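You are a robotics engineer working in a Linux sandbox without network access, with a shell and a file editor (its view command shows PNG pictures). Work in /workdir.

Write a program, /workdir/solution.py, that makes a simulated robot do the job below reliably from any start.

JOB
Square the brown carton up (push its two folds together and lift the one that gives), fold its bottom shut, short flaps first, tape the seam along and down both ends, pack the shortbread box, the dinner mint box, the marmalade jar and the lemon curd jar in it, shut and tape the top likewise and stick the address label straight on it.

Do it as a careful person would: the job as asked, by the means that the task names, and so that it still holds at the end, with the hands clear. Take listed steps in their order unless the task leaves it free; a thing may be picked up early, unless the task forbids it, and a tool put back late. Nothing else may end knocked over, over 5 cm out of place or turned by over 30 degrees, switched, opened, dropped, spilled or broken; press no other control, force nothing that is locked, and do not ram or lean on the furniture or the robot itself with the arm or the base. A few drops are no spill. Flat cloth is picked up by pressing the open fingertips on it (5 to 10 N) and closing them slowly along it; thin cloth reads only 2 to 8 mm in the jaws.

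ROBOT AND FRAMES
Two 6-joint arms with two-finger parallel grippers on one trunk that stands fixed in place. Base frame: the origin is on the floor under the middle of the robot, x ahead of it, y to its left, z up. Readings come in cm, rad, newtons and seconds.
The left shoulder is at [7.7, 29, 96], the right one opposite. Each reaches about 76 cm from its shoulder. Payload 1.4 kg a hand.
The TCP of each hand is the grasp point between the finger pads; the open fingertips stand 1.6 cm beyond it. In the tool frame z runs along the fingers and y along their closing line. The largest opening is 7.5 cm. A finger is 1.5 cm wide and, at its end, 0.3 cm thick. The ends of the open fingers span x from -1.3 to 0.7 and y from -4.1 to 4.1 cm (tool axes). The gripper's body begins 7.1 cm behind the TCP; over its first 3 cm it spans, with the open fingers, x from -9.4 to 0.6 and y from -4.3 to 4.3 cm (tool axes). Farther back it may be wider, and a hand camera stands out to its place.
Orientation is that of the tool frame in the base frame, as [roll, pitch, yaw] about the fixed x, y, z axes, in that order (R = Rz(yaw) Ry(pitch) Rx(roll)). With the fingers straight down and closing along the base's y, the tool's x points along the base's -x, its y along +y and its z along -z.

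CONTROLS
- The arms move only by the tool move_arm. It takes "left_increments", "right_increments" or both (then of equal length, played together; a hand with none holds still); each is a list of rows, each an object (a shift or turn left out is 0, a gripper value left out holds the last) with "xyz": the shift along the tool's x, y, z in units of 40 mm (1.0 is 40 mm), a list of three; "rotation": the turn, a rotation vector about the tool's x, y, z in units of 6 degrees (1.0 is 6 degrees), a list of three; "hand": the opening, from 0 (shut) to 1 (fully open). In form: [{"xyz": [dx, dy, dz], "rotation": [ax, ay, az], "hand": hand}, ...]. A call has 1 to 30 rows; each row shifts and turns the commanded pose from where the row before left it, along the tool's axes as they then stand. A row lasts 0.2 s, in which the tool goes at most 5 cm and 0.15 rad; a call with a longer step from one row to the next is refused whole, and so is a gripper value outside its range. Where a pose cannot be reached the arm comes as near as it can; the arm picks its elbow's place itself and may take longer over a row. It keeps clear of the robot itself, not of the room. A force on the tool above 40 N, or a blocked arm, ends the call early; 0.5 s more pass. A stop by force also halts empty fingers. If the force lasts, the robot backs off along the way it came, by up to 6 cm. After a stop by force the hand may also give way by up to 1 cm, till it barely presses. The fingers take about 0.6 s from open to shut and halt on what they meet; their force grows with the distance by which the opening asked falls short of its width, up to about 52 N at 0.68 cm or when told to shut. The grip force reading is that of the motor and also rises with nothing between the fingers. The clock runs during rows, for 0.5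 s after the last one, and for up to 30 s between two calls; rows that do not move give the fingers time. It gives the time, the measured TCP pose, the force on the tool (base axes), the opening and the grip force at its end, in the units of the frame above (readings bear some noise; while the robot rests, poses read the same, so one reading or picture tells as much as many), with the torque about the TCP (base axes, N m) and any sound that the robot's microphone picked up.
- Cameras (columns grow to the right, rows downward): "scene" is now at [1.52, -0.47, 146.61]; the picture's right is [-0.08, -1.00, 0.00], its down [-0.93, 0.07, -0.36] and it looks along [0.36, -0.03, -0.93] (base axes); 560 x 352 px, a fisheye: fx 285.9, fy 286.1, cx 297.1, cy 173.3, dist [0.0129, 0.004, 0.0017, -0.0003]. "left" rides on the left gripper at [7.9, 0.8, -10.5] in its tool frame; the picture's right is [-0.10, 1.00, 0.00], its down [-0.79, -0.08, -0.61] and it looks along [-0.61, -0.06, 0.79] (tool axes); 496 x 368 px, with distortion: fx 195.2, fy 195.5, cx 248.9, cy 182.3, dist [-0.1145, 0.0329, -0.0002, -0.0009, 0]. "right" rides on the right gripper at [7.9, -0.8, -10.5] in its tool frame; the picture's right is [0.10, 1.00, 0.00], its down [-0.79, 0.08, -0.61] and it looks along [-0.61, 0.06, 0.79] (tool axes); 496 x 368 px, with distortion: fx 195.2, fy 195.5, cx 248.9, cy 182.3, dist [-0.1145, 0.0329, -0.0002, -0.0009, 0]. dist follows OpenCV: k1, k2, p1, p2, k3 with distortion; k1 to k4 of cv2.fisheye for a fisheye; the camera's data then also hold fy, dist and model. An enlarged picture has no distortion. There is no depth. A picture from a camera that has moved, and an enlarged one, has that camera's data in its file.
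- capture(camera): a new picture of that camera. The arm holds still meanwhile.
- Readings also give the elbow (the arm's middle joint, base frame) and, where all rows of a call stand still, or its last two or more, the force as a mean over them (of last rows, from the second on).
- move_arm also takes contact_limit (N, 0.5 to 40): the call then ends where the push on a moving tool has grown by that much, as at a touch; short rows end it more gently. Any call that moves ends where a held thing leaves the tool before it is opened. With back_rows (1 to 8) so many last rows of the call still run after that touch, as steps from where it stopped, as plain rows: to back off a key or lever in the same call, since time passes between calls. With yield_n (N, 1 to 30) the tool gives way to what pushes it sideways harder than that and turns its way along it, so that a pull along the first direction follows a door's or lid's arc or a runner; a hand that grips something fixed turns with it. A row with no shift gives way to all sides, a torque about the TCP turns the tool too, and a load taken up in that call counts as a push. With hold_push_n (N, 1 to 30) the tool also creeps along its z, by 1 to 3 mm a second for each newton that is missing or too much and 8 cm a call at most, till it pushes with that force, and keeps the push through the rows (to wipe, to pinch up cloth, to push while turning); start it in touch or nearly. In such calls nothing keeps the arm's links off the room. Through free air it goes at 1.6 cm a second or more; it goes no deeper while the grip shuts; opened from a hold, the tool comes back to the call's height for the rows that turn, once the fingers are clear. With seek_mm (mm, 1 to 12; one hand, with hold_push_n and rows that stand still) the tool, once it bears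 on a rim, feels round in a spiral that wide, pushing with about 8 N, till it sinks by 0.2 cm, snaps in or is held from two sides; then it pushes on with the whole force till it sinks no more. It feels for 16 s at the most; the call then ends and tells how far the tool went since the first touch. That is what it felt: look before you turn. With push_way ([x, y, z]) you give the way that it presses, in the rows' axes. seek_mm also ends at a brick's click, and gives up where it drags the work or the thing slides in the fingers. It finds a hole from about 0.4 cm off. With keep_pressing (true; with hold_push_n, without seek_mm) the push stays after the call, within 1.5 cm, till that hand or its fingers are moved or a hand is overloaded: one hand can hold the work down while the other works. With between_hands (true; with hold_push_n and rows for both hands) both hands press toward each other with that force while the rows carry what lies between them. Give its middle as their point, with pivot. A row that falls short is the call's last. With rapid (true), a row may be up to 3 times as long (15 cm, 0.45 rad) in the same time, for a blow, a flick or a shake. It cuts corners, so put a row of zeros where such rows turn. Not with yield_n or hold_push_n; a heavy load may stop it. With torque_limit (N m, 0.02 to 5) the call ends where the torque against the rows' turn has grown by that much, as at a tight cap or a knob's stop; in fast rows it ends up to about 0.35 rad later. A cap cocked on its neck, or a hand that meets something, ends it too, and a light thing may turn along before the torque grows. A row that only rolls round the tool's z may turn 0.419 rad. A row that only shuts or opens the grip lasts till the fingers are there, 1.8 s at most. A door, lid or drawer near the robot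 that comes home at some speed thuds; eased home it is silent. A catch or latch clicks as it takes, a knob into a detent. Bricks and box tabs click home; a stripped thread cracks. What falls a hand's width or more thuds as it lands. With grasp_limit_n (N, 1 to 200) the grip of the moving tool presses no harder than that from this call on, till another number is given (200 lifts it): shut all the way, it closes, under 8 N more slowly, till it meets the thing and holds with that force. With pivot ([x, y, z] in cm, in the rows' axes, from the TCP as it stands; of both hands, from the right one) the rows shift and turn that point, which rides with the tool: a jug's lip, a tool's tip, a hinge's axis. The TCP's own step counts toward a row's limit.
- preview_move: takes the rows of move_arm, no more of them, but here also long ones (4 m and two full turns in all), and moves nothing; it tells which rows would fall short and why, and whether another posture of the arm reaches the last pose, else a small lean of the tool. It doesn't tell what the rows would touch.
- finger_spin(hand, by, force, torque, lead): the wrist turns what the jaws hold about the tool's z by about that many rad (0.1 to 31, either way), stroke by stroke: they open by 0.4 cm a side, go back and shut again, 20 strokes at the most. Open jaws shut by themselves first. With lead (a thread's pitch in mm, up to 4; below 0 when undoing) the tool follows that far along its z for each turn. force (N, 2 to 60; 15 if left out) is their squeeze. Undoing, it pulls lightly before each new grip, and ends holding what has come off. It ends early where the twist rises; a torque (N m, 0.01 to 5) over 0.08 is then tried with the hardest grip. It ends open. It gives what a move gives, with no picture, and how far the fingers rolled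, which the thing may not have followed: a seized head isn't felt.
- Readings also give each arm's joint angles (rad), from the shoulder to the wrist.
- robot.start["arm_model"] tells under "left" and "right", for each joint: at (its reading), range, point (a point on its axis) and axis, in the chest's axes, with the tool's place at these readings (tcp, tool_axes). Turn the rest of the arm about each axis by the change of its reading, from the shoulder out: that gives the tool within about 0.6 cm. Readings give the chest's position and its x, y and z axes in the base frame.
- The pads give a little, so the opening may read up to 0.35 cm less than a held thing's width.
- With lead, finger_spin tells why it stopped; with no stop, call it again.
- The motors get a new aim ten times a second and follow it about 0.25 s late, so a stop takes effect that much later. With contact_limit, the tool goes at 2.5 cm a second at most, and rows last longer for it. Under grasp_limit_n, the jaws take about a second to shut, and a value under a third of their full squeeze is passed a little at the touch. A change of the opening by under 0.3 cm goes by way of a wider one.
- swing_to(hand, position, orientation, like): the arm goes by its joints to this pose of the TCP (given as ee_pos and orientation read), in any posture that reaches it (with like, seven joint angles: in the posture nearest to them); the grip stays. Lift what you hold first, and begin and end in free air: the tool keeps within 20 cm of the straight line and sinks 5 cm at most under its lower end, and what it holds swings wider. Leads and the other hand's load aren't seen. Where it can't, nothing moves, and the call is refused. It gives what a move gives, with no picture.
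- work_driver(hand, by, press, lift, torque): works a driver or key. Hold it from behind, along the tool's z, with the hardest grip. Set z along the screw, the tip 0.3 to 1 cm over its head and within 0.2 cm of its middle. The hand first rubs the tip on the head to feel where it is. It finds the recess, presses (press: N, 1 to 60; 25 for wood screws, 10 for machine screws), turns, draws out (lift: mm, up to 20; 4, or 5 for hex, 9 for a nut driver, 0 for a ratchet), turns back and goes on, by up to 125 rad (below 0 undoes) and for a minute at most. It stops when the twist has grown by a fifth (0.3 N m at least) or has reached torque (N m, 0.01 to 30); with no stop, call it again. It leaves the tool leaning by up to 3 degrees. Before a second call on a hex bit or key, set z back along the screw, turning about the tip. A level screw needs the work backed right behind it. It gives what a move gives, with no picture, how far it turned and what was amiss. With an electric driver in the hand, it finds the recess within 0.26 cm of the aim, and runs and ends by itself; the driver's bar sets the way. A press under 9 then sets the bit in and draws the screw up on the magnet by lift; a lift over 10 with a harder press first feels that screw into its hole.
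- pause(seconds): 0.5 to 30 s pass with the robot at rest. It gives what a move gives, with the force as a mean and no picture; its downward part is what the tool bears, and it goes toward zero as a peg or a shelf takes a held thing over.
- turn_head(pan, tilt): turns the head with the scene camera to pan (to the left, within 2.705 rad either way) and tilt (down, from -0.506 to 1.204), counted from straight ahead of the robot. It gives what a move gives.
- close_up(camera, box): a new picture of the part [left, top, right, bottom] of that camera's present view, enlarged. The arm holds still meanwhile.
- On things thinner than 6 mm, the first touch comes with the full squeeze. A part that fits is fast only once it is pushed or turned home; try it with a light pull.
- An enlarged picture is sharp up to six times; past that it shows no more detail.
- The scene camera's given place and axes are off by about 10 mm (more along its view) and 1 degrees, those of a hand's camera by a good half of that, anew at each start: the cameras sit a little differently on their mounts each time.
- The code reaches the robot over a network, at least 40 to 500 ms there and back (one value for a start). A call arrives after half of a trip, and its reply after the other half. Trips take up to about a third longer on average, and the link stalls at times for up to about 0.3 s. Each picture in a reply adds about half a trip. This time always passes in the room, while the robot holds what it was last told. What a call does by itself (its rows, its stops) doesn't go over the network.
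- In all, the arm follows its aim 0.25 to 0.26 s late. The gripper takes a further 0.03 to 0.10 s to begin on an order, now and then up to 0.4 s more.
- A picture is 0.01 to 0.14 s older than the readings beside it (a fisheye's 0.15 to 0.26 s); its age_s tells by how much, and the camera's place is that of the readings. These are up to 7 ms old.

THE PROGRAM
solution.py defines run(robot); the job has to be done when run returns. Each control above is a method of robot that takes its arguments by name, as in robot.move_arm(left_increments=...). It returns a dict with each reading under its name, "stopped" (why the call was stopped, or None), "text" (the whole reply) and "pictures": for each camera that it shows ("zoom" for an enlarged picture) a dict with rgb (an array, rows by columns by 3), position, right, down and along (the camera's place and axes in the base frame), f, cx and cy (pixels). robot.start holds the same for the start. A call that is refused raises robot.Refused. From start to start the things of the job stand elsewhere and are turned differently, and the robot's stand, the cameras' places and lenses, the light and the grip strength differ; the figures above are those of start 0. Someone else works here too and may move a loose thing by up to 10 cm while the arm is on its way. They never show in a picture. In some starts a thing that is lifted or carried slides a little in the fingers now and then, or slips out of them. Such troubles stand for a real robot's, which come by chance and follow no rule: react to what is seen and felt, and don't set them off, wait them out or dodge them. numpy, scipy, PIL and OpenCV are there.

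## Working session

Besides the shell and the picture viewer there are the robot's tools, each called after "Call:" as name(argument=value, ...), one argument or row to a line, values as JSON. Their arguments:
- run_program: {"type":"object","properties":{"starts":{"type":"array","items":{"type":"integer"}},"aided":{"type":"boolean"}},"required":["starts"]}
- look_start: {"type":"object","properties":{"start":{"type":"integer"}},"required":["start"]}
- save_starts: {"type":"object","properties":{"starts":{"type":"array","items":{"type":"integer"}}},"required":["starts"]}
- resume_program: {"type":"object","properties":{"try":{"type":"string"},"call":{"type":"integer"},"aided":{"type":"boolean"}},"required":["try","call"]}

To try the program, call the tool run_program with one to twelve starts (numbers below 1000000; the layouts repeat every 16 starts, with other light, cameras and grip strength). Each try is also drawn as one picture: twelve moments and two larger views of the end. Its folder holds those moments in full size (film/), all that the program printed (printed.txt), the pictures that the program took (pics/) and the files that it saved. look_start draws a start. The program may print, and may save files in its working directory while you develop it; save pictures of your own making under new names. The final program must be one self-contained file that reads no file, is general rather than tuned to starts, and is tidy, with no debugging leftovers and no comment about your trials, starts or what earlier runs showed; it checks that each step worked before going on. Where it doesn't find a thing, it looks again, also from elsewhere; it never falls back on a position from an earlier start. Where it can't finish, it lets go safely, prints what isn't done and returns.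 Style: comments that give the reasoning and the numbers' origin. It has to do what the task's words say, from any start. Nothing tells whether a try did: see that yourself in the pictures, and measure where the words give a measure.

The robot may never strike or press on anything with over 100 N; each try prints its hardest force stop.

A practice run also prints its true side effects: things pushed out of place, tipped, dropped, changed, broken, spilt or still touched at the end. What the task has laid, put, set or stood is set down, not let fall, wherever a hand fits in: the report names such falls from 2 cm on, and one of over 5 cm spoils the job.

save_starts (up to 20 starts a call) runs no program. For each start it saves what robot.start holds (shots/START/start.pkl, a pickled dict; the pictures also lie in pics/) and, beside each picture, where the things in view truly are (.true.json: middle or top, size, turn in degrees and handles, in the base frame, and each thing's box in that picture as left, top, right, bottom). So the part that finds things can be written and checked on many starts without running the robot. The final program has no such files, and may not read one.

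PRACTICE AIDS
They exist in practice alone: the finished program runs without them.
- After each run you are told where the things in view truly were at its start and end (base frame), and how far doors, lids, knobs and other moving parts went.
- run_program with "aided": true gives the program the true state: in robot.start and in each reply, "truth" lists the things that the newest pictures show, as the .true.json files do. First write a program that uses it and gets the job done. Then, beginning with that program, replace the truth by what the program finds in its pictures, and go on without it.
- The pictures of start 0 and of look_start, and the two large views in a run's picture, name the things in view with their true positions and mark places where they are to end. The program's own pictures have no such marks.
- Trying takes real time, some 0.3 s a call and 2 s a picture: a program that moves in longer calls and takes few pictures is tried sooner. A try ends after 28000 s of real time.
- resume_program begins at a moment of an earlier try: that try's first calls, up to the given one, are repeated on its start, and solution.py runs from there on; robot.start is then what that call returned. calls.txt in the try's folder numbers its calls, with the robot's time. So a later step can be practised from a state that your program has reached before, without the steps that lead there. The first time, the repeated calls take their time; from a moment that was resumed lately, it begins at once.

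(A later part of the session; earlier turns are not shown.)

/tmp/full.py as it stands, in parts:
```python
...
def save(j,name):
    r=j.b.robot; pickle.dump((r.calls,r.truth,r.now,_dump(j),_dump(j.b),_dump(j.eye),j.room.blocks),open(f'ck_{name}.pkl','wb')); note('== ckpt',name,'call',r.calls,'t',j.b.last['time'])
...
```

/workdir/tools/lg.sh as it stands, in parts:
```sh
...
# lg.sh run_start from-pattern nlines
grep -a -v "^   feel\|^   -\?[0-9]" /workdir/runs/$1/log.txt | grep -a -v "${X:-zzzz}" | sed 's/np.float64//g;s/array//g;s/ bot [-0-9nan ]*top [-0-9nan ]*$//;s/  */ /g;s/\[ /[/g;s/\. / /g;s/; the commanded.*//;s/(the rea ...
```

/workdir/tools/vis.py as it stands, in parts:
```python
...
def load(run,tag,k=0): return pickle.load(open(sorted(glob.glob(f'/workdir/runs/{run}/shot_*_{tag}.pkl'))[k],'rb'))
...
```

```bash
cd /workdir; grep -a "^tape \|AGAIN\|FAILED" runs/080_start*/log.txt | sed 's#runs/080_##; s#/log.txt##' | cut -c1-130
```

```text
start20:AGAIN <lambda> the fold did not give
start20:tape 1.0 0.98 True True
start20:tape 1.0 1.0 True True
start33:AGAIN stand_up the carton was not found
start33:FAILED the carton was not found
start34:tape 1.0 1.0 True True
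start34:AGAIN pack a pose is out of reach
start34:tape 1.0 1.0 True True
start35:tape 1.0 1.0 True True
start35:tape 1.0 1.0 True False
start35:AGAIN tape one strip does not cover the seam
start35:tape 1.0 1.0 True False
start35:AGAIN tape one strip does not cover the seam
start35:tape 1.0 1.0 True False
start35:FAILED one strip does not cover the seam
start38:AGAIN <lambda> stopped in row 7 (left hand): the held thing left the tool; the commanded pose is now the measured one
start38:tape 1.0 1.0 True True
start38:AGAIN pack stopped in row 7 (right hand): the held thing left the tool; the commanded pose is now the measured one
start38:tape 1.0 1.0 True True
start39:tape 1.0 1.0 True True
start39:tape 1.0 1.0 True True
start40:tape 1.0 1.0 True True
start40:AGAIN pack stopped in row 5 (left hand): the held thing left the tool; the commanded pose is now the measured one
start40:tape 1.0 1.0 True True
start40:AGAIN take_label the label is not in the hand
start40:AGAIN take_label the label is not in the hand
start40:AGAIN take_label the label is not in the hand
start40:FAILED the label is not in the hand
start41:AGAIN <lambda> the fold did not give
start41:tape 1.0 1.0 True True
start41:AGAIN pack the lemon curd jar was not found
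start41:AGAIN pack the lemon curd jar was not found
start41:AGAIN pack the lemon curd jar was not found
start41:FAILED the lemon curd jar was not found
start44:AGAIN <lambda> stopped in row 5 (right hand): the held thing left the tool; the commanded pose is now the measured one
start44:tape 1.0 1.0 True True
start44:AGAIN pack the shortbread box cannot be taken
start44:tape 1.0 0.0 True True
start44:AGAIN tape the tape does not go down both ends
start44:AGAIN tape the tape was not cut
start44:FAILED the tape was not cut
start46:tape 1.0 1.0 True True
start46:tape 0.96 1.0 True True
start48:AGAIN <lambda> the fold did not give
start48:tape 1.0 1.0 True True
start48:AGAIN pack the lemon curd jar was not found
start48:AGAIN pack the lemon curd jar was not found
start48:AGAIN pack the lemon curd jar was not found
start48:FAILED the lemon curd jar was not found
start49:AGAIN stand_up the carton has been moved
start49:tape 1.0 1.0 True True
start49:AGAIN to_work the carton would not turn
start49:AGAIN to_work the carton would not turn
start49:tape 1.0 0.2 True True
start49:AGAIN tape the tape does not go down both ends
start49:tape 1.0 0.18 True True
start49:AGAIN tape the tape does not go down both ends
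start49:tape 1.0 0.22 True False
start49:FAILED one strip does not cover the seam
```

```bash
cd /workdir; for s in 48 41; do echo "## $s"; grep -a "lemon\|ckpt" runs/080_start$s/log.txt | cut -c1-170 | tail -22; done; echo; awk '/ckpt 13/{f=1} f' runs/080_start40/log.txt | cut -c1-170
```

```text
## 48
== ckpt 0 call 11 t 2.7
  thing 77 lemon curd jar 0.36 [41.1 25.9 77. ] [  5.7 -10.9   0. ] (-103.0, 0)
== ckpt 1 call 120 t 162.7
== ckpt 2 call 126 t 181.5
== ckpt 3 call 155 t 255.7
== ckpt 4 call 168 t 275.4
== ckpt 5 call 215 t 371.8
== ckpt 6 call 227 t 415.9
== ckpt 7 call 256 t 472.0
== ckpt 8 call 284 t 531.7
== ckpt 9 call 312 t 583.5
  thing 322 lemon curd jar 0.35 [38.7 18.1 77. ] [  3.3 -18.7   0. ] (-103.0, 0)
AGAIN pack the lemon curd jar was not found
  thing 335 lemon curd jar 0.43 [38.6 17.4 77. ] [  3.2 -19.4   0. ] (-103.0, 0)
  thing 345 lemon curd jar 0.46 [38.7 18.2 77. ] [  3.3 -18.6   0. ] (-103.0, 0)
AGAIN pack the lemon curd jar was not found
  thing 358 lemon curd jar 0.39 [38.6 17.4 77. ] [  3.2 -19.4   0. ] (-103.0, 0)
  thing 368 lemon curd jar 0.4 [38.7 18.3 77. ] [  3.3 -18.5   0. ] (-103.0, 0)
AGAIN pack the lemon curd jar was not found
  thing 381 lemon curd jar 0.46 [38.8 18.3 77. ] [  3.4 -18.5  -0. ] (-103.0, 0)
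  thing 391 lemon curd jar 0.48 [38.8 18.4 77. ] [  3.4 -18.4   0. ] (-103.0, 0)
FAILED the lemon curd jar was not found
## 41
== ckpt 1 call 98 t 128.3
== ckpt 2 call 104 t 146.6
== ckpt 3 call 133 t 220.1
== ckpt 4 call 146 t 239.1
== ckpt 5 call 194 t 334.8
== ckpt 6 call 207 t 381.4
place lemon curd jar right 5.17 [34.7 21.3 77. ] [ 61.2 -10.2  77. ]
pinch lemon curd jar right 5.2 [0.1 1.2 1.1]
== ckpt 7 call 255 t 493.7
== ckpt 8 call 282 t 555.0
== ckpt 9 call 310 t 606.7
  thing 320 lemon curd jar 0.25 [ 28.5 -23.6  77. ] None None
AGAIN pack the lemon curd jar was not found
  thing 333 lemon curd jar 0.26 [51.8 26.4 77. ] None None
  thing 343 lemon curd jar 0.29 [52.2 27.5 77. ] None None
AGAIN pack the lemon curd jar was not found
  thing 356 lemon curd jar 0.26 [52.1 27.  77. ] None None
  thing 366 lemon curd jar 0.27 [ 28.5 -23.4  77. ] None None
AGAIN pack the lemon curd jar was not found
  thing 379 lemon curd jar 0.3 [51.8 26.7 77. ] None None
  thing 389 lemon curd jar 0.32 [52.3 27.8 77. ] None None
FAILED the lemon curd jar was not found

== ckpt 13 call 370 t 798.4
  see#371 0.97 [ 34.7 -18.5  78.9] 119 n1 a90 [90, 81, 88, 87] | err [-0.1 -0.1 -0.3] -0 a90 [90, 90, 90, 90] res 0.0
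carry [ 34.  -18.   78.9] 120 0.16 [0, 0]
  approach 0.94 0.1
clamped [array([-5.9, 11. ,  1.5]), array([  5.5, -10.9,   1.4])] | C[42.5, -14.4, 79.2] y-61.0 t90 wall 90 bot 90 90 nan nan top 90 90 90 90
carried [array([-5.4, 10.5,  1.5]), array([  6.2, -11.3,   1.3])] | C[42.4, -14.2, 79.2] y-61.0 t90 wall 90 bot 90 90 nan nan top 90 90 90 90
  see#378 0.97 [ 34.8 -18.7  78.9] 119 n1 a90 [90, 80, 88, 87] | err [-0.1 -0.1 -0.3] 0 a90 [90, 90, 90, 90] res 0.1
label grip -0.62 48 [ 11.8 -11.8  89.4]
label below 0.91 [ 0.   0.8 -0.9] [-0.   0.1 -0.4]
label held 0.0 [0. 0. 0.] 58.0 -360.0
AGAIN take_label the label is not in the hand
  see#391 0.96 [ 34.8 -18.7  78.9] 119 n1 a90 [90, 80, 88, 87] | err [-0.  -0.1 -0.3] -0 a90 [90, 90, 90, 90] res 0.1
  thing 392 gun 0.94 [ 49.5 -55.1  76.9] None None
carry [ 34.  -18.   78.9] 120 0.16 [0, 0]
  approach 0.94 0.1
clamped [array([-6.2, 10.9,  1.5]), array([  5.7, -10.8,   1.3])] | C[42.5, -14.4, 79.2] y-60.0 t90 wall 90 bot 90 90 nan nan top 90 90 90 90
carried [array([-5.7, 10.3,  1.5]), array([  6.6, -11.1,   1.3])] | C[42.3, -14.1, 79.2] y-59.0 t90 wall 90 bot 90 90 nan nan top 90 90 90 90
  see#401 0.95 [ 34.9 -18.7  78.9] 121 n1 a90 [90, 80, 88, 87] | err [-0.  -0.2 -0.3] -0 a90 [90, 90, 90, 90] res 0.0
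label grip -0.58 48 [ 11.8 -11.8  89.4]
label below 0.9 [ 0.1  0.7 -0.9] [ 0.   0.1 -0.3]
label held 0.0 [0. 0. 0.] 58.0 -360.0
AGAIN take_label the label is not in the hand
  see#414 0.94 [ 34.8 -18.7  78.9] 121 n1 a90 [90, 79, 88, 87] | err [-0.  -0.1 -0.3] -0 a90 [90, 90, 90, 90] res 0.1
  thing 415 gun 0.94 [ 49.5 -55.1  76.9] None None
carry [ 34.  -18.   78.9] 120 0.16 [0, 0]
  approach 0.94 0.17
clamped [array([-6.4, 10.7,  1.4]), array([  6. , -10.6,   1.4])] | C[42.5, -14.2, 79.2] y-59.0 t90 wall 90 bot 90 90 nan nan top 90 90 90 90
carried [array([-5.7, 10.1,  1.4]), array([  6.7, -11.1,   1.3])] | C[42.4, -14.1, 79.2] y-58.0 t90 wall 90 bot 90 90 nan nan top 90 90 90 90
  see#424 0.95 [ 34.9 -18.8  78.9] 121 n1 a90 [90, 80, 88, 87] | err [-0.  -0.2 -0.3] -0 a90 [90, 90, 90, 90] res 0.1
label grip -0.59 48 [ 11.8 -11.8  89.4]
label below 0.89 [ 0.1  0.7 -0.9] [ 0.   0.1 -0.2]
label held 0.0 [0. 0. 0.] 58.0 -360.0
AGAIN take_label the label is not in the hand
  see#437 0.95 [ 34.9 -18.7  78.9] 121 n1 a90 [90, 80, 88, 87] | err [-0.1 -0.1 -0.3] -0 a90 [90, 90, 90, 90] res 0.1
  thing 438 gun 0.94 [ 49.5 -55.1  76.9] None None
carry [ 34.  -18.   78.9] 120 0.16 [0, 0]
  approach 0.94 0.19
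clamped [array([-6.4, 10.6,  1.3]), array([  6.2, -10.7,   1.4])] | C[42.5, -14.3, 79.2] y-58.0 t90 wall 90 bot 90 90 nan nan top 90 90 90 90
carried [array([-5.6, 10.1,  1.3]), array([  6.8, -11.2,   1.3])] | C[42.3, -14.1, 79.2] y-58.0 t90 wall 90 bot 90 90 nan nan top 90 90 90 90
  see#447 0.94 [ 34.9 -18.8  78.9] 122 n1 a90 [90, 79, 87, 87] | err [-0.  -0.1 -0.3] -0 a90 [90, 90, 90, 90] res 0.1
label grip -0.67 48 [ 11.8 -11.8  89.4]
label below 0.9 [ 0.1  0.7 -0.9] [-0.   0.2 -0.3]
label held 0.0 [0. 0. 0.] 58.0 -360.0
FAILED the label is not in the hand
```

```bash
cd /workdir; awk '/ckpt 11/{f=1} f' runs/080_start35/log.txt | grep -av preview | cut -c1-150 | head -52; echo ======; awk '/ckpt 11/{f=1} f' runs/080_start44/log.txt | grep -av preview | cut -c1-150 | head -90
```

```text
== ckpt 11 call 287 t 635.4
work 2.64 60 1.35 -0.05
  gun hover 0.96 [-0. -0. -0.]
gun gap 2.21
   gun 0.81 moved [ 1.2  0.5 -0.5] [ 2. -4. -3.] err [ 0.1 -0.2 -0.2]
shut [-2.6 -4.   1.1] [ 6.3 -0.1 -7.8] -251.06 | C[48.2, -10.7, 79.2] y-54.0 t90 wall 89 bot 90 nan nan 90 top 90 90 90 87
  see#298 0.93 [ 41.2 -15.9  78.8] 126 n1 a90 [90, 90, 90, 90] | err [-0.  -0.  -0.4] -0 a90 [90, 90, 90, 87] res 0.0
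roll 299 [-16.5  -5.  110. ] [-16.   -0.2  -4.6]
   gun 0.8 moved [ 0.4 -0.2 -0.4] [-1. -1. -0.] err [ 0.4 -0.4 -0.5]
roll 301 [-15  -5 110] [-14.3  -0.3  -5.5]
   gun 0.79 moved [-0.1  0.  -0. ] [0. 0. 0.] err [ 0.6 -0.3 -0.6]
roll 303 [-13.6  -5.  110. ] [-13.9   0.1  -5.1]
  heard 304 rip, snap, rip, rip
roll 304 [-13.6  -1.2 103. ] [-13.1   0.1  -1.1]
roll 305 [-10.6   2.2  78. ] [-10.6   0.1   2. ]
   gun 0.85 moved [0.3 0.6 0.4] [ 1. -0. -2.] err [ 0.7  0.1 -0.3]
roll 307 [-10.4   1.6  78. ] [-10.3   0.3   1.7]
  heard 308 rip, rip
roll 308 [-3.   1.6 80. ] [-2.8 -0.1  1.3]
   gun 0.75 moved [ 0.1 -0.   0.2] [-0.  0.  1.] err [ 0.1 -0.1 -0.3]
  heard 314 rip, rip
roll 314 [ 3.   1.6 78. ] [3.7 0.2 1.5]
  heard 315 rip, rip
roll 315 [10.8  1.6 66. ] [10.3  0.4  2. ]
roll 316 [14.  -0.9 43. ] [13.8 -0.1 -0.8]
   gun 0.76 moved [-0.8  0.3 -0.9] [ 1.  2. -1.] err [ 0.3 -0.3 -0. ]
roll 318 [13.6 -1.  43. ] [12.9 -0.5 -1. ]
  heard 319 rip
roll 319 [13.6 -4.2 43. ] [13.4 -0.2 -4.1]
  heard 320 snap, rip, snap, rip, snap
roll 320 [13.6 -4.2 50. ] [13.4 -0.2 -4.3]
roll 321 [16.6  7.  85. ] [16.8  0.2  6.7]
   gun 0.98 moved [-0.2  1.   0.9] [-2. -4.  1.] err [-0.1  0.2 -0.1]
  laid [-0.2 -0.5  0. ] [-0.1 -0.3 -0. ]
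  see#332 0.91 [ 41.2 -15.9  78.9] 126 n1 a90 [90, 91, 89, 89] | err [-0.  -0.  -0.3] -1 a90 [90, 90, 90, 90] res 0.1
tape 1.0 1.0 True False
AGAIN tape one strip does not cover the seam
  see#335 0.89 [ 41.2 -15.9  78.9] 126 n1 a90 [90, 91, 89, 89] | err [ 0.  -0.  -0.3] -1 a90 [90, 90, 90, 90] res 0.1
work 3.0 60 1.42 0.07
  gun hover 0.95 [ 0. -0. -0.]
gun gap 2.18
   gun 0.82 moved [ 1.   0.4 -0.5] [ 2. -4. -3.] err [ 0.1 -0.1 -0.3]
shut [-3.2 -3.3  0.9] [ 6.2  0.3 -7.9] -254.36 | C[48.2, -10.7, 79.2] y-54.0 t90 wall 89 bot 90 nan nan 90 top 90 90 90 90
  see#348 0.88 [ 41.2 -15.9  78.9] 126 n1 a90 [90, 90, 90, 90] | err [-0.1 -0.1 -0.3] -1 a90 [90, 90, 90, 90] res 0.1
roll 349 [-16.5  -5.  110. ] [-16.1   0.1  -4.7]
   gun 0.78 moved [ 0.5 -0.2 -0.4] [-1. -1. -0.] err [ 0.7 -0.2 -0.5]
roll 351 [-15  -5 110] [-14.5  -0.1  -5.6]
   gun 0.8 moved [-0.1 -0.  -0. ] [0. 0. 0.] err [ 0.6 -0.4 -0.6]
roll 353 [-13.6  -5.  110. ] [-14.    0.2  -5.3]
  heard 354 rip, snap, rip, rip
roll 354 [-13.6  -1.2 103. ] [-13.2   0.1  -1. ]
roll 355 [-10.6   2.2  78. ] [-10.3  -0.1   2.2]
======
== ckpt 11 call 407 t 843.6
work 3.0 60 1.96 -1.52
  gun hover 0.94 [-0.  0. -0.]
gun gap 2.21
   gun 0.82 moved [0.2 1.1 0.2] [ 4. -1. -1.] err [ 0.1 -0.1 -0.2]
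shut [ 0.3 -3.7  0.8] [ 6.2 -1.4 -7.7] -222.67 | C[52.4, -18.4, 79.2] y-61.0 t90 wall 90 bot 90 nan 90 nan top 90 90 90 88
  see#418 0.92 [ 44.8 -22.6  78.8] 119 n1 a90 [90, 90, 90, 90] | err [-0.  -0.  -0.4] -0 a90 [90, 90, 90, 88] res 0.0
roll 419 [-16.5  -5.  110. ] [-16.5   0.2  -4.2]
   gun 0.81 moved [ 0.2 -0.1 -0.1] [-0. -0.  0.] err [ 0.1 -0.3 -0.4]
roll 421 [-15  -5 110] [-14.9   0.1  -5. ]
   gun 0.83 moved [-0.   0.  -0.1] [0. 0. 0.] err [ 0.4 -0.3 -0.5]
roll 423 [-13.6  -5.  110. ] [-13.8   0.2  -4.5]
  heard 424 rip, rip
roll 424 [-13.6  -1.2 103. ] [-13.4   0.5  -0.5]
roll 425 [-10.6   2.2  78. ] [-10.9   0.5   2.8]
   gun 0.84 moved [-0.3  0.4 -0.6] [-0.  0. -1.] err [ 0.4  0.1 -0. ]
roll 427 [-10.4   1.6  78. ] [-10.3   0.1   1.9]
  heard 428 rip, rip
roll 428 [-3.   1.6 80. ] [-2.4 -0.3  1.3]
   gun 0.78 moved [ 0.1 -0.6  0.4] [-1.  0.  1.] err [ 0.  -0.3 -0.2]
  heard 434 rip
roll 434 [ 3.   1.6 78. ] [3.4 0.2 1.9]
  heard 435 rip, rip
roll 435 [10.8  1.6 66. ] [10.4 -0.3  1.9]
roll 436 [14.  -0.9 43. ] [14.   0.4  0.9]
   gun 0.75 moved [ 1.1 -0.3  0.5] [-3. -2.  2.] err [-0.   0.1  0.1]
roll 438 [14.3 -0.9 43. ] [13.7  0.3  1. ]
   gun 0.73 moved [ 0.   0.  -0.2] [-0.  0.  0.] err [ 0.1 -0.2  0.1]
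roll 440 [15.1 -0.9 43. ] [13.7 -0.3  1. ]
   gun 0.73 moved [ 0.1 -0.1 -0. ] [-0. -0. -0.] err [ 0.1 -0.1  0. ]
roll 442 [13.6 -1.  43. ] [12.5  0.1  1.3]
  heard 443 rip
roll 443 [13.6 -4.2 43. ] [ 5.4 -4.1  1.7]
roll 444 [13.6 -4.2 50. ] [ 4.8 -3.7  1.7]
roll 445 [13.6 -4.2 57. ] [ 4.3 -2.6  1.7]
  heard 446 snap, rip
roll 446 [13.6 -4.2 64. ] [ 4.2 -0.8  1.9]
  heard 447 snap
roll 447 [16.6  7.  85. ] [16.7  0.6  7.5]
   gun 0.95 moved [-0.1  0.2 -0.4] [ 4.  1. -2.] err [ 0.1 -0.2  0. ]
  laid [-0.5  0.   0. ] [-0.4  0.2 -0.3]
  see#458 0.93 [ 44.8 -22.8  78.9] 119 n1 a90 [90, 83, 90, 89] | err [-0.  -0.2 -0.3] 0 a90 [90, 90, 90, 90] res 0.0
tape 1.0 0.0 True True
AGAIN tape the tape does not go down both ends
  see#461 0.95 [ 44.8 -22.7  78.9] 119 n1 a90 [90, 82, 89, 89] | err [-0.  -0.1 -0.3] 0 a90 [90, 90, 90, 90] res 0.0
work 3.0 60 1.99 -1.4
  gun hover 0.93 [-0. -0. -0.]
gun gap 2.21
   gun 0.86 moved [0.1 1.1 0.2] [ 5. -1. -1.] err [-0.1  0.1 -0.1]
shut [-2.4 -4.   0.7] [ 6.3 -0.8 -7.7] -229.95 | C[52.4, -18.4, 79.2] y-61.0 t90 wall 90 bot 90 nan 90 nan top 90 90 90 90
  see#474 0.88 [ 44.8 -22.7  78.9] 119 n1 a90 [90, 90, 90, 90] | err [-0.  -0.1 -0.3] -0 a90 [90, 90, 90, 90] res 0.0
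roll 475 [-16.5  -5.  110. ] [-16.5   0.2  -4.2]
   gun 0.8 moved [ 0.3 -0.1 -0.1] [-0. -0.  0.] err [ 0.4 -0.4 -0.4]
roll 477 [-15  -5 110] [-14.9   0.   -5.1]
   gun 0.83 moved [-0.1  0.  -0.2] [0. 0. 0.] err [ 0.4 -0.2 -0.4]
  heard 479 rip
roll 479 [-13.6  -5.  110. ] [-13.8   0.2  -4.8]
  heard 480 rip
roll 480 [-13.6  -1.2 103. ] [-13.3   0.4  -0.5]
roll 481 [-10.6   2.2  78. ] [-11.    0.5   2.8]
   gun 0.78 moved [-0.2  0.2 -0.5] [-1. -1. -1.] err [ 0.5 -0.1 -0.1]
  heard 483 rip
roll 483 [-10.4   1.6  78. ] [-10.2  -0.1   1.7]
  heard 484 rip
roll 484 [-3.   1.6 80. ] [-2.6 -0.2  1.5]
   gun 0.75 moved [-0.  -0.5  0.3] [-1.  0.  1.] err [ 0.2 -0.1  0. ]
  heard 490 rip
roll 490 [ 3.   1.6 78. ] [3.1 0.1 2. ]
  heard 491 rip
roll 491 [10.8  1.6 66. ] [10.4  0.2  2.1]
  heard 492 rip
roll 492 [14.  -0.9 43. ] [14.2  0.7  0.8]
   gun 0.75 moved [ 1.  -0.5  0.3] [-3. -1.  2.] err [0.  0.1 0.2]
roll 494 [14.3 -0.9 43. ] [13.8  0.5  0.9]
   gun 0.73 moved [ 0.1 -0.1 -0.1] [-0.  0.  0.] err [ 0.1 -0.1  0.2]
roll 496 [15.1 -0.9 43. ] [13.9 -0.1  0.8]
   gun 0.73 moved [ 0.1 -0.2 -0.1] [-1.  0. -0.] err [ 0.  -0.3  0. ]
roll 498 [13.6 -1.  43. ] [12.5 -0.   1.1]
roll 499 [13.6 -4.2 43. ] [13.   1.7  1.1]
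roll 500 [13.6 -4.2 50. ] [13.   2.7  1.3]
roll 501 [13.6 -4.2 57. ] [13.1  3.7  1.5]
roll 502 [13.6 -4.2 64. ] [13.   4.4  1.7]
roll 503 [13.6 -4.2 71. ] [12.8  5.1  1.9]
roll 504 [13.6 -4.2 78. ] [12.6  5.6  2.1]
roll 505 [13.6 -4.2 85. ] [12.5  5.9  2.1]
AGAIN tape the tape was not cut
  heard 510 snap
   gun 0.97 moved [-0.6 -0.3 -0.3] [ 5.  1. -3.] err [ 0.1 -0.3 -0.3]
  laid [-0.3  0.1  0. ] [-0.3 -0.1 -0.4]
  see#518 0.92 [ 44.8 -22.7  78.9] 119 n1 a90 [90, 90, 89, 89] | err [-0.  -0.2 -0.3] 0 a90 [90, 90, 90, 90] res 0.0
```

```bash
cd /workdir; awk '/ckpt 10/{f=1} f' runs/080_start49/log.txt | grep -av "preview\|clamped\|approach\|thing" | cut -c1-140 | head -84; echo =====; awk '/ckpt 1 /{f=1} f' runs/080_start33/log.txt | cut -c1-190; grep -a "see#" runs/080_start33/log.txt | head -4
```

```text
== ckpt 10 call 300 t 670.2
  see#301 0.98 [32.8 -6.8 78.9] 85 n1 a90 [2, -2, 3, 2] | err [ 0.1 -0.3 -0.3] 0 a90 [2, -2, 0, 0] res 0.1
short 117 | C[41.4, -7.3, 79.2] y-96.0 t90 wall 89 bot 90 90 90 90 top 122 117 nan nan
  see#306 0.99 [32.8 -6.8 78.9] 85 n1 a90 [72, 69, 3, -1] | err [ 0.1 -0.2 -0.3] 0 a90 [67, 65, 0, 0] res 0.1
work 0.31 30 -5.27 -46.35
carry [38.   0.  78.9] 140 0.16 [0, 0]
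carried [array([-8.9,  8.2,  0.8]), array([ 8. , -8.8,  1.3])] | C[43.7, 4.8, 79.3] y-49.0 t90 wall 89 bot 90 90 90 90 top 67 65 nan nan
  see#312 0.92 [37.2 -1.1 78.9] 132 n1 a90 [72, 69, 1, -2] | err [ 0.  -0.  -0.3] 0 a90 [67, 65, 1, -2] res 0.1
work 0.31 30 -1.28 -6.27
carry [38.   2.  78.9] 142 0.16 [0, 0]
carried [array([-9.1,  7.4,  1.4]), array([ 8.5, -8.5,  1.4])] | C[43.7, 7.8, 79.2] y-42.0 t90 wall 89 bot 90 90 90 90 top 67 65 nan nan
  see#318 0.93 [38.   1.3 78.9] 138 n1 a90 [72, 70, 1, -2] | err [ 0.  -0.  -0.3] -0 a90 [67, 65, 1, -2] res 0.1
work 0.31 30 -0.19 -3.71
carry [38.   2.  78.9] 142 0.16 [0, 0]
carried [array([-9.1,  7.6,  1.4]), array([ 8.7, -8.3,  1.2])] | C[43.8, 8.2, 79.2] y-41.0 t90 wall 89 bot 90 90 90 90 top 67 65 nan nan
  see#324 0.92 [38.2  1.6 78.9] 139 n1 a90 [72, 70, 1, -2] | err [ 0.   0.  -0.3] -0 a90 [67, 65, 1, -2] res 0.1
work 0.31 30 -0.01 -3.04
carry [38.   2.  78.9] 142 0.16 [0, 0]
carried [array([-9. ,  7.5,  1.5]), array([ 8.7, -8.3,  1.2])] | C[43.9, 8.2, 79.2] y-41.0 t90 wall 89 bot 90 90 90 90 top 67 65 nan nan
  see#330 0.94 [38.2  1.6 78.9] 139 n1 a90 [72, 71, 1, -2] | err [ 0.   0.  -0.3] -0 a90 [67, 65, 1, -2] res 0.0
AGAIN to_work the carton would not turn
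  see#335 0.94 [38.2  1.6 78.9] 139 n1 a90 [72, 71, 1, -2] | err [ 0.  -0.  -0.3] -0 a90 [67, 71, 0, 0] res 0.0
work 0.31 29 -0.02 -3.11
carry [38.   2.  78.9] 142 0.16 [0, 0]
carried [array([-9. ,  7.6,  1.5]), array([ 8.7, -8.3,  1.2])] | C[43.9, 8.2, 79.2] y-41.0 t90 wall 89 bot 90 90 90 90 top 67 65 nan nan
  see#343 0.93 [38.2  1.6 78.9] 139 n1 a90 [72, 72, 1, -2] | err [ 0.   0.  -0.3] -0 a90 [67, 65, 1, -2] res 0.1
work 0.31 29 -0.0 -3.07
carry [38.   2.  78.9] 142 0.16 [0, 0]
carried [array([-9. ,  7.6,  1.4]), array([ 8.7, -8.2,  1.2])] | C[43.9, 8.3, 79.2] y-41.0 t90 wall 89 bot 90 90 90 90 top 67 65 nan nan
  see#349 0.94 [38.2  1.7 78.9] 139 n1 a90 [72, 72, 1, -2] | err [ 0.   0.  -0.3] -0 a90 [67, 65, 1, -2] res 0.0
work 0.31 29 0.03 -3.11
carry [38.   2.  78.9] 142 0.16 [0, 0]
carried [array([-9. ,  7.6,  1.4]), array([ 8.7, -8.1,  1.2])] | C[43.9, 8.3, 79.2] y-41.0 t90 wall 89 bot 90 90 90 90 top 67 65 nan nan
  see#355 0.93 [38.2  1.7 78.9] 139 n1 a90 [72, 73, 1, -2] | err [-0.   0.  -0.3] -0 a90 [67, 65, 1, -2] res 0.1
work 0.31 29 0.04 -3.14
carry [38.   2.  78.9] 142 0.16 [0, 0]
carried [array([-9. ,  7.6,  1.5]), array([ 8.7, -8.2,  1.1])] | C[43.9, 8.3, 79.2] y-41.0 t90 wall 89 bot 90 90 90 90 top 67 65 nan nan
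  see#361 0.96 [38.3  1.7 78.9] 139 n1 a90 [72, 73, 1, -2] | err [ 0.   0.  -0.3] -0 a90 [67, 65, 1, -2] res 0.1
AGAIN to_work the carton would not turn
  see#366 0.92 [38.3  1.8 78.9] 139 n1 a90 [72, 73, 1, -2] | err [ 0.  -0.  -0.3] -0 a90 [67, 73, 0, 0] res 0.0
work 0.31 29 0.05 -3.23
carry [38.   2.  78.9] 142 0.16 [0, 0]
carried [array([-9. ,  7.7,  1.3]), array([ 8.7, -8.1,  1.2])] | C[43.9, 8.4, 79.2] y-41.0 t90 wall 89 bot 90 90 90 90 top 67 65 nan nan
  see#374 0.96 [38.2  1.8 78.9] 139 n1 a90 [72, 73, 1, -2] | err [-0.   0.  -0.3] -0 a90 [67, 65, 1, -2] res 0.1
work 0.31 29 0.05 -3.25
carry [38.   2.  78.9] 142 0.16 [0, 0]
carried [array([-9.2,  7.6,  1.3]), array([ 8.7, -8.1,  1.1])] | C[43.8, 8.4, 79.2] y-41.0 t90 wall 89 bot 90 90 90 90 top 67 65 nan nan
  see#380 0.93 [38.2  1.8 78.9] 139 n1 a90 [72, 74, 1, -2] | err [ 0.   0.  -0.3] -0 a90 [67, 65, 1, -2] res 0.1
work 0.31 29 0.06 -3.22
carry [38.   2.  78.9] 142 0.16 [0, 0]
carried [array([-9.1,  7.7,  1.3]), array([ 8.7, -8.1,  1.2])] | C[43.8, 8.4, 79.2] y-41.0 t90 wall 89 bot 90 90 90 90 top 67 65 nan nan
  see#386 0.98 [38.1  1.7 78.9] 139 n1 a90 [72, 75, 1, -2] | err [ 0.  -0.1 -0.3] 0 a90 [67, 65, 1, -2] res 0.0
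work 0.31 29 0.1 -2.7
bar | C[43.7, 8.5, 79.2] y-41.0 t90 wall 89 bot 90 nan 90 90 top 95 103 0 -2 [0.8 0.4 0.2]
far 40 | C[43.7, 8.5, 79.2] y-41.0 t90 wall 89 bot 90 nan 90 90 top 95 103 44 -2 [-4.2  6.7  6.5]
far 90 | C[43.7, 8.5, 79.2] y-41.0 t90 wall 89 bot 90 nan nan 90 top 90 90 90 -2 [-5.8  4.8  1.4]
  see#396 1.00 [38.   1.9 78.9] 139 n1 a90 [88, 83, 47, -3] | err [-0.  -0.1 -0.3] -0 a90 [88, 83, 47, -2] res 0.0
near 40 | C[43.7, 8.5, 79.2] y-41.0 t90 wall nan bot nan 90 nan nan top 88 88 46 47 [ 3.1 -6.5  7.2]
near 90 | C[43.7, 8.5, 79.2] y-41.0 t90 wall nan bot nan 90 90 nan top 89 90 46 84 [ 4.8 -4.7  2.3]
  see#403 1.00 [38.   1.9 78.9] 138 n1 a90 [88, 83, 47, 45] | err [ 0.  -0.1 -0.3] -0 a90 [88, 83, 46, 45] res 0.0
== ckpt 11 call 403 t 851.6
work 0.31 30 0.02 -3.54
  gun hover 0.94 [-0.  0. -0.]
gun gap 2.19
   gun 0.83 moved [-0.7  1.2  0.3] [ 6.  1. -2.] err [0.  0.2 0.1]
shut [-1.8 -4.9  1.5] [ 6.4 -0.1 -7.7] -251.3 | C[43.6, 8.5, 79.2] y-41.0 t90 wall 89 bot 90 nan nan 90 top 90 90 90 86
  see#414 0.90 [38.   1.9 78.9] 139 n1 a90 [90, 90, 90, 90] | err [-0.   0.  -0.3] -1 a90 [90, 90, 90, 86] res 0.1
roll 415 [-16.5  -5.  110. ] [-16.4  -0.2  -4.4]
   gun 0.81 moved [ 0.3 -0.2 -0.5] [-0. -0.  0.] err [ 0.7 -0.3 -0.6]
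roll 417 [-15  -5 110] [-15.   -0.3  -5.1]
   gun 0.82 moved [ 0.2 -0.  -0.2] [-0.  0. -0.] err [ 0.8 -0.1 -0.7]
roll 419 [-13.6  -5.  110. ] [-14.1  -0.1  -4.9]
  heard 420 rip, rip
roll 420 [-13.6  -1.2 103. ] [-13.4   0.4  -0.4]
roll 421 [-10.6   2.2  78. ] [-11.    0.5   3.1]
   gun 0.72 moved [-0.6  0.3 -0.8] [1. 0. 0.] err [ 0.4  0.3 -0.1]
roll 423 [-10.4   1.6  78. ] [-10.2   0.1   2.1]
  heard 424 rip, rip
roll 424 [-3.   1.6 80. ] [-2.1 -0.5  1.1]
   gun 0.59 moved [ 0.6 -0.6  0.9] [-1.  1.  0.] err [0.2 0.4 0.1]
  heard 430 rip
roll 430 [ 3.   1.6 78. ] [ 4.  -0.6  1.2]
  heard 431 rip, rip
roll 431 [10.8  1.6 66. ] [10.1 -1.   1.2]
=====
== ckpt 1 call 75 t 102.5
carry [34.  -8.  87.6] 87 0.14 [0, 7.5]
  approach 0.93 0.8
clamped [array([-1.6, 12.3,  0.9]), array([  1.6, -12.5,  -0.1])] | C[31.7, -13.9, 74.2] y-82.0 t0 wall 88 bot 1 -0 nan 0 top 1 0 nan -0
carried [array([-0.5, 10.6,  4.7]), array([  1. , -12.3,   3.7])] | C[25.0, -6.4, 86.4] y-74.0 t63 wall 60 bot 1 -0 nan 0 top -1 1 nan -0
  see#88 0.33 [27.3 -7.8 82.4] 97 n0 a109 [8, 0, 0, -2] | err [-0.5  4.  -0.3] -5 a66 [8, 0, 0, -2] res 8.6
AGAIN stand_up the carton was not found
  see#95 0.34 [ 27.  -10.   87.3] 97 n1 a123 [0, -2, -1, 1] | err [-1.1 -0.5 -0.6] 7 a66 [0, -2, -1, 1] res 6.9
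FAILED the carton was not found
  see#5 0.91 [ 31.4 -11.3  74.4] 102 n0 a2 [0, 0, 2, 0] | err [-0.1 -0.1 -0.3] 1 a2 [0, 0, 0, 0] res 0.0
  see#59 0.97 [ 31.1 -10.1  78.5] 99 n0 a31 [-1, 0, 2, 0] | err [-0.  -0.2 -0.4] 0 a32 [1, 0, 2, 0] res 0.0
  see#75 0.94 [ 31.5 -14.   82.8] 97 n0 a93 [1, 1, 0, 0] | err [-0.1  0.3 -0.1] 0 a91 [1, 0, 0, 0] res 0.0
  see#88 0.33 [27.3 -7.8 82.4] 97 n0 a109 [8, 0, 0, -2] | err [-0.5  4.  -0.3] -5 a66 [8, 0, 0, -2] res 8.6
```

```bash
cd /workdir; awk '/ckpt 11/{f=1} f' runs/080_start49/log.txt | grep -av "clamped\|approach\|thing" | cut -c1-170 | sed -n '22,48p'; echo ==== 44; awk '/ckpt 11/{f=1} f' runs/080_start44/log.txt | grep -a preview | head -3; python3 - <<'E'
from PIL import Image
import glob
for s in (33,44,49,35):
    print(s, sorted(x.split('/')[-1] for x in glob.glob(f'/workdir/runs/080_start{s}/film/*')))
import re
def pics(s,a,b): return [x.split('/')[-1] for x in sorted(glob.glob(f'/workdir/runs/080_start{s}/pics/*.png')) if a<=int(re.match(r'\d+',x.split('/')[-1]).group())<=b]
print(pics(44,0,999)[-30:])
E
sed -n '436,443p' runs/080_start44/calls.txt | cut -c1-200
```

```text
  heard 430 rip
roll 430 [ 3.   1.6 78. ] [ 4.  -0.6  1.2]
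  heard 431 rip, rip
roll 431 [10.8  1.6 66. ] [10.1 -1.   1.2]
roll 432 [14.  -0.9 43. ] [13.9 -0.6 -0.4]
   gun 0.73 moved [0.9 0.6 0.8] [-4. -2.  3.] err [0.1 0.2 0.4]
roll 434 [14.3 -0.9 43. ] [14.1 -0.4 -0.4]
   gun 0.71 moved [ 0.2  0.  -0.1] [-1. -0.  0.] err [0.1 0.1 0.1]
roll 436 [13.6 -1.  43. ] [13.2 -0.7 -0.8]
  heard 437 rip, rip
roll 437 [13.6 -4.2 43. ] [13.4 -0.8 -3.9]
  heard 438 snap
roll 438 [13.6 -4.2 50. ] [13.5 -0.5 -4.2]
roll 439 [16.6  7.  85. ] [17. -0.  7.]
   gun 0.92 moved [-1.  -1.2 -0.2] [ 6.  2. -3.] err [-0.1  0.1 -0. ]
  laid [-0.1  0.2  0. ] [-0.3 -0.2 -0.1]
  see#450 0.93 [38.   1.9 78.9] 139 n1 a90 [90, 83, 91, 90] | err [-0.  -0.  -0.3] -1 a90 [90, 83, 91, 90] res 0.1
tape 1.0 0.2 True True
AGAIN tape the tape does not go down both ends
  see#453 0.90 [38.   1.9 78.9] 139 n1 a90 [90, 83, 93, 90] | err [-0.  -0.  -0.3] -1 a90 [90, 83, 93, 90] res 0.1
work 0.31 30 0.11 -3.0
  gun hover 0.94 [-0.  0. -0.]
gun gap 2.19
   gun 0.81 moved [-1.3  0.3  0.2] [ 4.  3. -0.] err [ 0.1  0.  -0.2]
shut [-2.2 -4.   1.2] [ 6.3  0.3 -7.8] -253.53 | C[43.6, 8.5, 79.2] y-41.0 t90 wall 89 bot 90 nan nan 90 top 90 90 90 90
  see#466 0.81 [38.   1.9 78.9] 139 n1 a90 [90, 90, 90, 90] | err [-0.  -0.  -0.3] -1 a90 [90, 90, 90, 90] res 0.1
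roll 467 [-16.5  -5.  110. ] [-16.4  -0.2  -4.4]
==== 44
  preview every row is in reach
  preview every row is in reach
  preview every row is in reach
33 ['00_0s.png', '01_4s.png', '02_21s.png', '03_37s.png', '04_48s.png', '05_64s.png', '06_77s.png', '07_93s.png', '08_112s.png', '09_122s.png', '10_136s.png', '11_141s.png']
44 ['00_0s.png', '01_26s.png', '02_76s.png', '03_115s.png', '04_175s.png', '05_251s.png', '06_400s.png', '07_551s.png', '08_684s.png', '09_806s.png', '10_997s.png', '11_1163s.png']
49 ['00_0s.png', '01_27s.png', '02_73s.png', '03_115s.png', '04_158s.png', '05_235s.png', '06_380s.png', '07_544s.png', '08_680s.png', '09_797s.png', '10_989s.png', '11_1144s.png']
35 ['00_0s.png', '01_30s.png', '02_66s.png', '03_120s.png', '04_171s.png', '05_242s.png', '06_305s.png', '07_404s.png', '08_564s.png', '09_702s.png', '10_824s.png', '11_964s.png']
['513_zoom.png', '514_zoom.png', '515_zoom.png', '516_zoom.png', '518_zoom.png', '523_zoom.png', '526_zoom.png', '528_zoom.png', '530_zoom.png', '534_zoom.png', '537_zoom.png', '546_zoom.png', '548_zoom.png', '550_zoom.png', '565_zoom.png', '572_zoom.png', '573_zoom.png', '574_zoom.png', '575_zoom.png', '577_zoom.png', '582_zoom.png', '585_zoom.png', '587_zoom.png', '589_zoom.png', '593_zoom.png', '596_zoom.png', '605_zoom.png', '607_zoom.png', '609_zoom.png', '623_zoom.png']
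436 905.5 s move_arm
437 905.6 s close_up
438 907.2 s move_arm
439 907.3 s close_up
440 908.8 s move_arm
441 908.9 s close_up
442 910.1 s move_arm
443 912.1 s move_arm
```

```bash
cd /workdir; cat > tools/shots.py <<'E'
# shots.py out run:call ... : tile the pictures that the program took at these calls
import sys,glob,pickle,numpy as np
from PIL import Image,ImageDraw
ims=[]
for a in sys.argv[2:]:
    r,c=a.split(':'); f=glob.glob(f'/workdir/runs/{r}/shot_{int(c):03d}_*.pkl')[0]
    im=Image.fromarray(np.uint8(pickle.load(open(f,'rb'))[0]['rgb'])); im=im.resize((int(im.width*480/im.height),480)); ImageDraw.Draw(im).text((4,4),a,fill=(255,0,0)); ims.append(im)
rows=[ims[i:i+3] for i in range(0,len(ims),3)]
W=max(sum(i.width for i in r) for r in rows); o=Image.new('RGB',(W,480*len(rows)))
for j,r in enumerate(rows):
    x=0
    for i in r: o.paste(i,(x,480*j)); x+=i.width
o.save(sys.argv[1])
E
python3 tools/shots.py tmp/v.png 080_start44:437 080_start44:441 080_start49:451 080_start49:433 080_start35:333 080_start35:306
```

```text
(no output)
```

View /workdir/tmp/v.png

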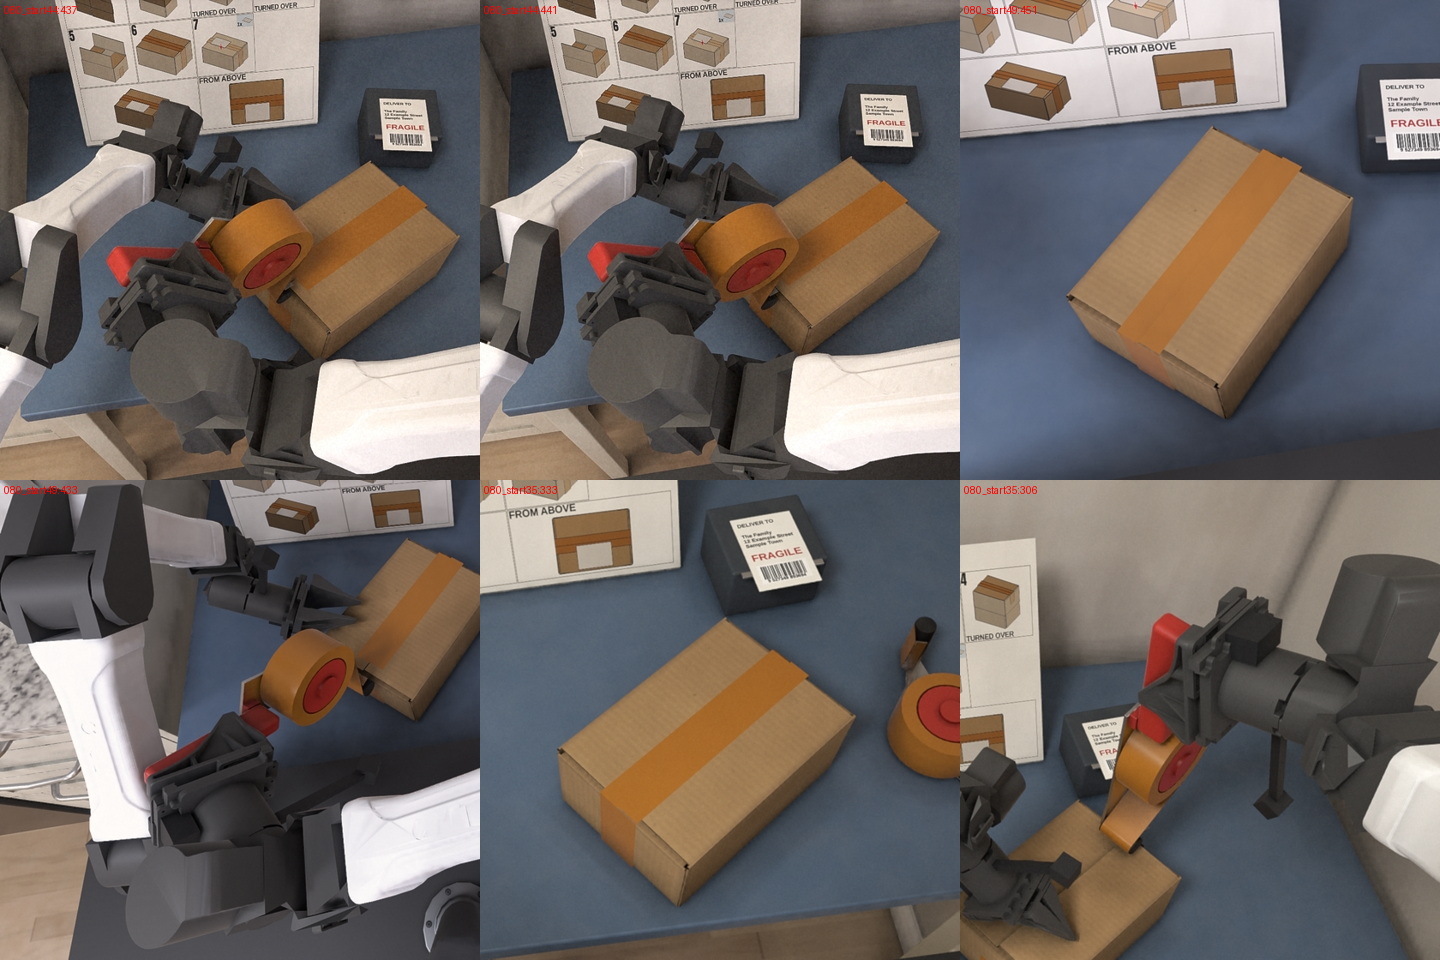

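```bash
cd /workdir; for f in runs/0{67,71,74,77,80}_start*/log.txt; do awk -v f=$f '/heard/{h=$0; next} /^roll/{ if (h ~ /snap/ && $0 !~ /\[13.6 -4.2 [5-9]/) print f, h, $0; h=""}' $f; done | sed 's#runs/##;s#/log.txt##' | cut -c1-120; python3 - <<'E'
from PIL import Image
im=Image.open('/workdir/runs/080_start35/film.png'); print(im.size)
a=Image.open('/workdir/runs/080_start35/film/11_964s.png'); print(a.size)
ims=[Image.open(f'/workdir/runs/080_start33/film/{n}.png') for n in ('07_93s','08_112s','09_122s')]
w,h=ims[0].size
o=Image.new('RGB',(im.width,900)); o.paste(im.crop((0,im.height-560,im.width,im.height)),(0,0))
for k,i in enumerate(ims): o.paste(i.resize((im.width//3,int(h*im.width/3/w))),(k*im.width//3,560))
o.save('/workdir/tmp/v.png')
E
```

```text
067_start9   heard 447 snap, rip, rip roll 447 [-13.6  -1.2 103. ] [-13.4   0.4  -0.7]
071_start14   heard 197 snap, rip roll 197 [13.6 -4.2 43. ] [13.5 -0.  -3.9]
071_start14   heard 355 rip, snap, rip roll 355 [-13.6  -1.2 103. ] [-13.3   0.5  -0.8]
071_start14   heard 370 snap, rip, snap, rip roll 370 [13.6 -4.2 43. ] [13.5 -0.1 -4.2]
071_start15   heard 298 rip, snap, rip, rip roll 298 [-13.6  -1.2 103. ] [-13.2   0.1  -1. ]
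071_start21   heard 274 snap, rip, rip roll 274 [13.6 -4.2 43. ] [13.4 -0.  -4.1]
071_start21   heard 457 snap, rip, rip roll 457 [13.6 -4.2 43. ] [13.4 -0.2 -3.9]
071_start22   heard 332 rip, snap, rip, snap, rip, rip roll 332 [-13.6  -1.2 103. ] [-13.2   0.2  -0.8]
074_start12   heard 387 snap roll 387 [16.6  7.  85. ] [17.   0.3  7.3]
077_start28   heard 472 snap roll 494 [-16.5  -5.  110. ] [-16.6   0.   -4.6]
077_start28   heard 518 rip, snap roll 518 [16.6  7.  85. ] [16.7  0.5  7.2]
080_start35   heard 304 rip, snap, rip, rip roll 304 [-13.6  -1.2 103. ] [-13.1   0.1  -1.1]
080_start35   heard 354 rip, snap, rip, rip roll 354 [-13.6  -1.2 103. ] [-13.2   0.1  -1. ]
080_start35   heard 404 rip, snap, rip, rip roll 404 [-13.6  -1.2 103. ] [-13.1   0.1  -1.1]
080_start44   heard 447 snap roll 447 [16.6  7.  85. ] [16.7  0.6  7.5]
080_start44   heard 510 snap roll 532 [-16.5  -5.  110. ] [-16.5   0.2  -4.4]
080_start46   heard 318 snap, rip roll 318 [13.6 -4.2 43. ] [13.6 -0.3 -4. ]
080_start49   heard 522 rip, snap, rip roll 522 [-13.6  -1.2 103. ] [-13.3   0.4  -0.7]
080_start49   heard 537 rip, snap, rip roll 537 [13.6 -4.2 43. ] [13.4 -0.8 -4. ]
(1280, 1000)
(640, 400)
```

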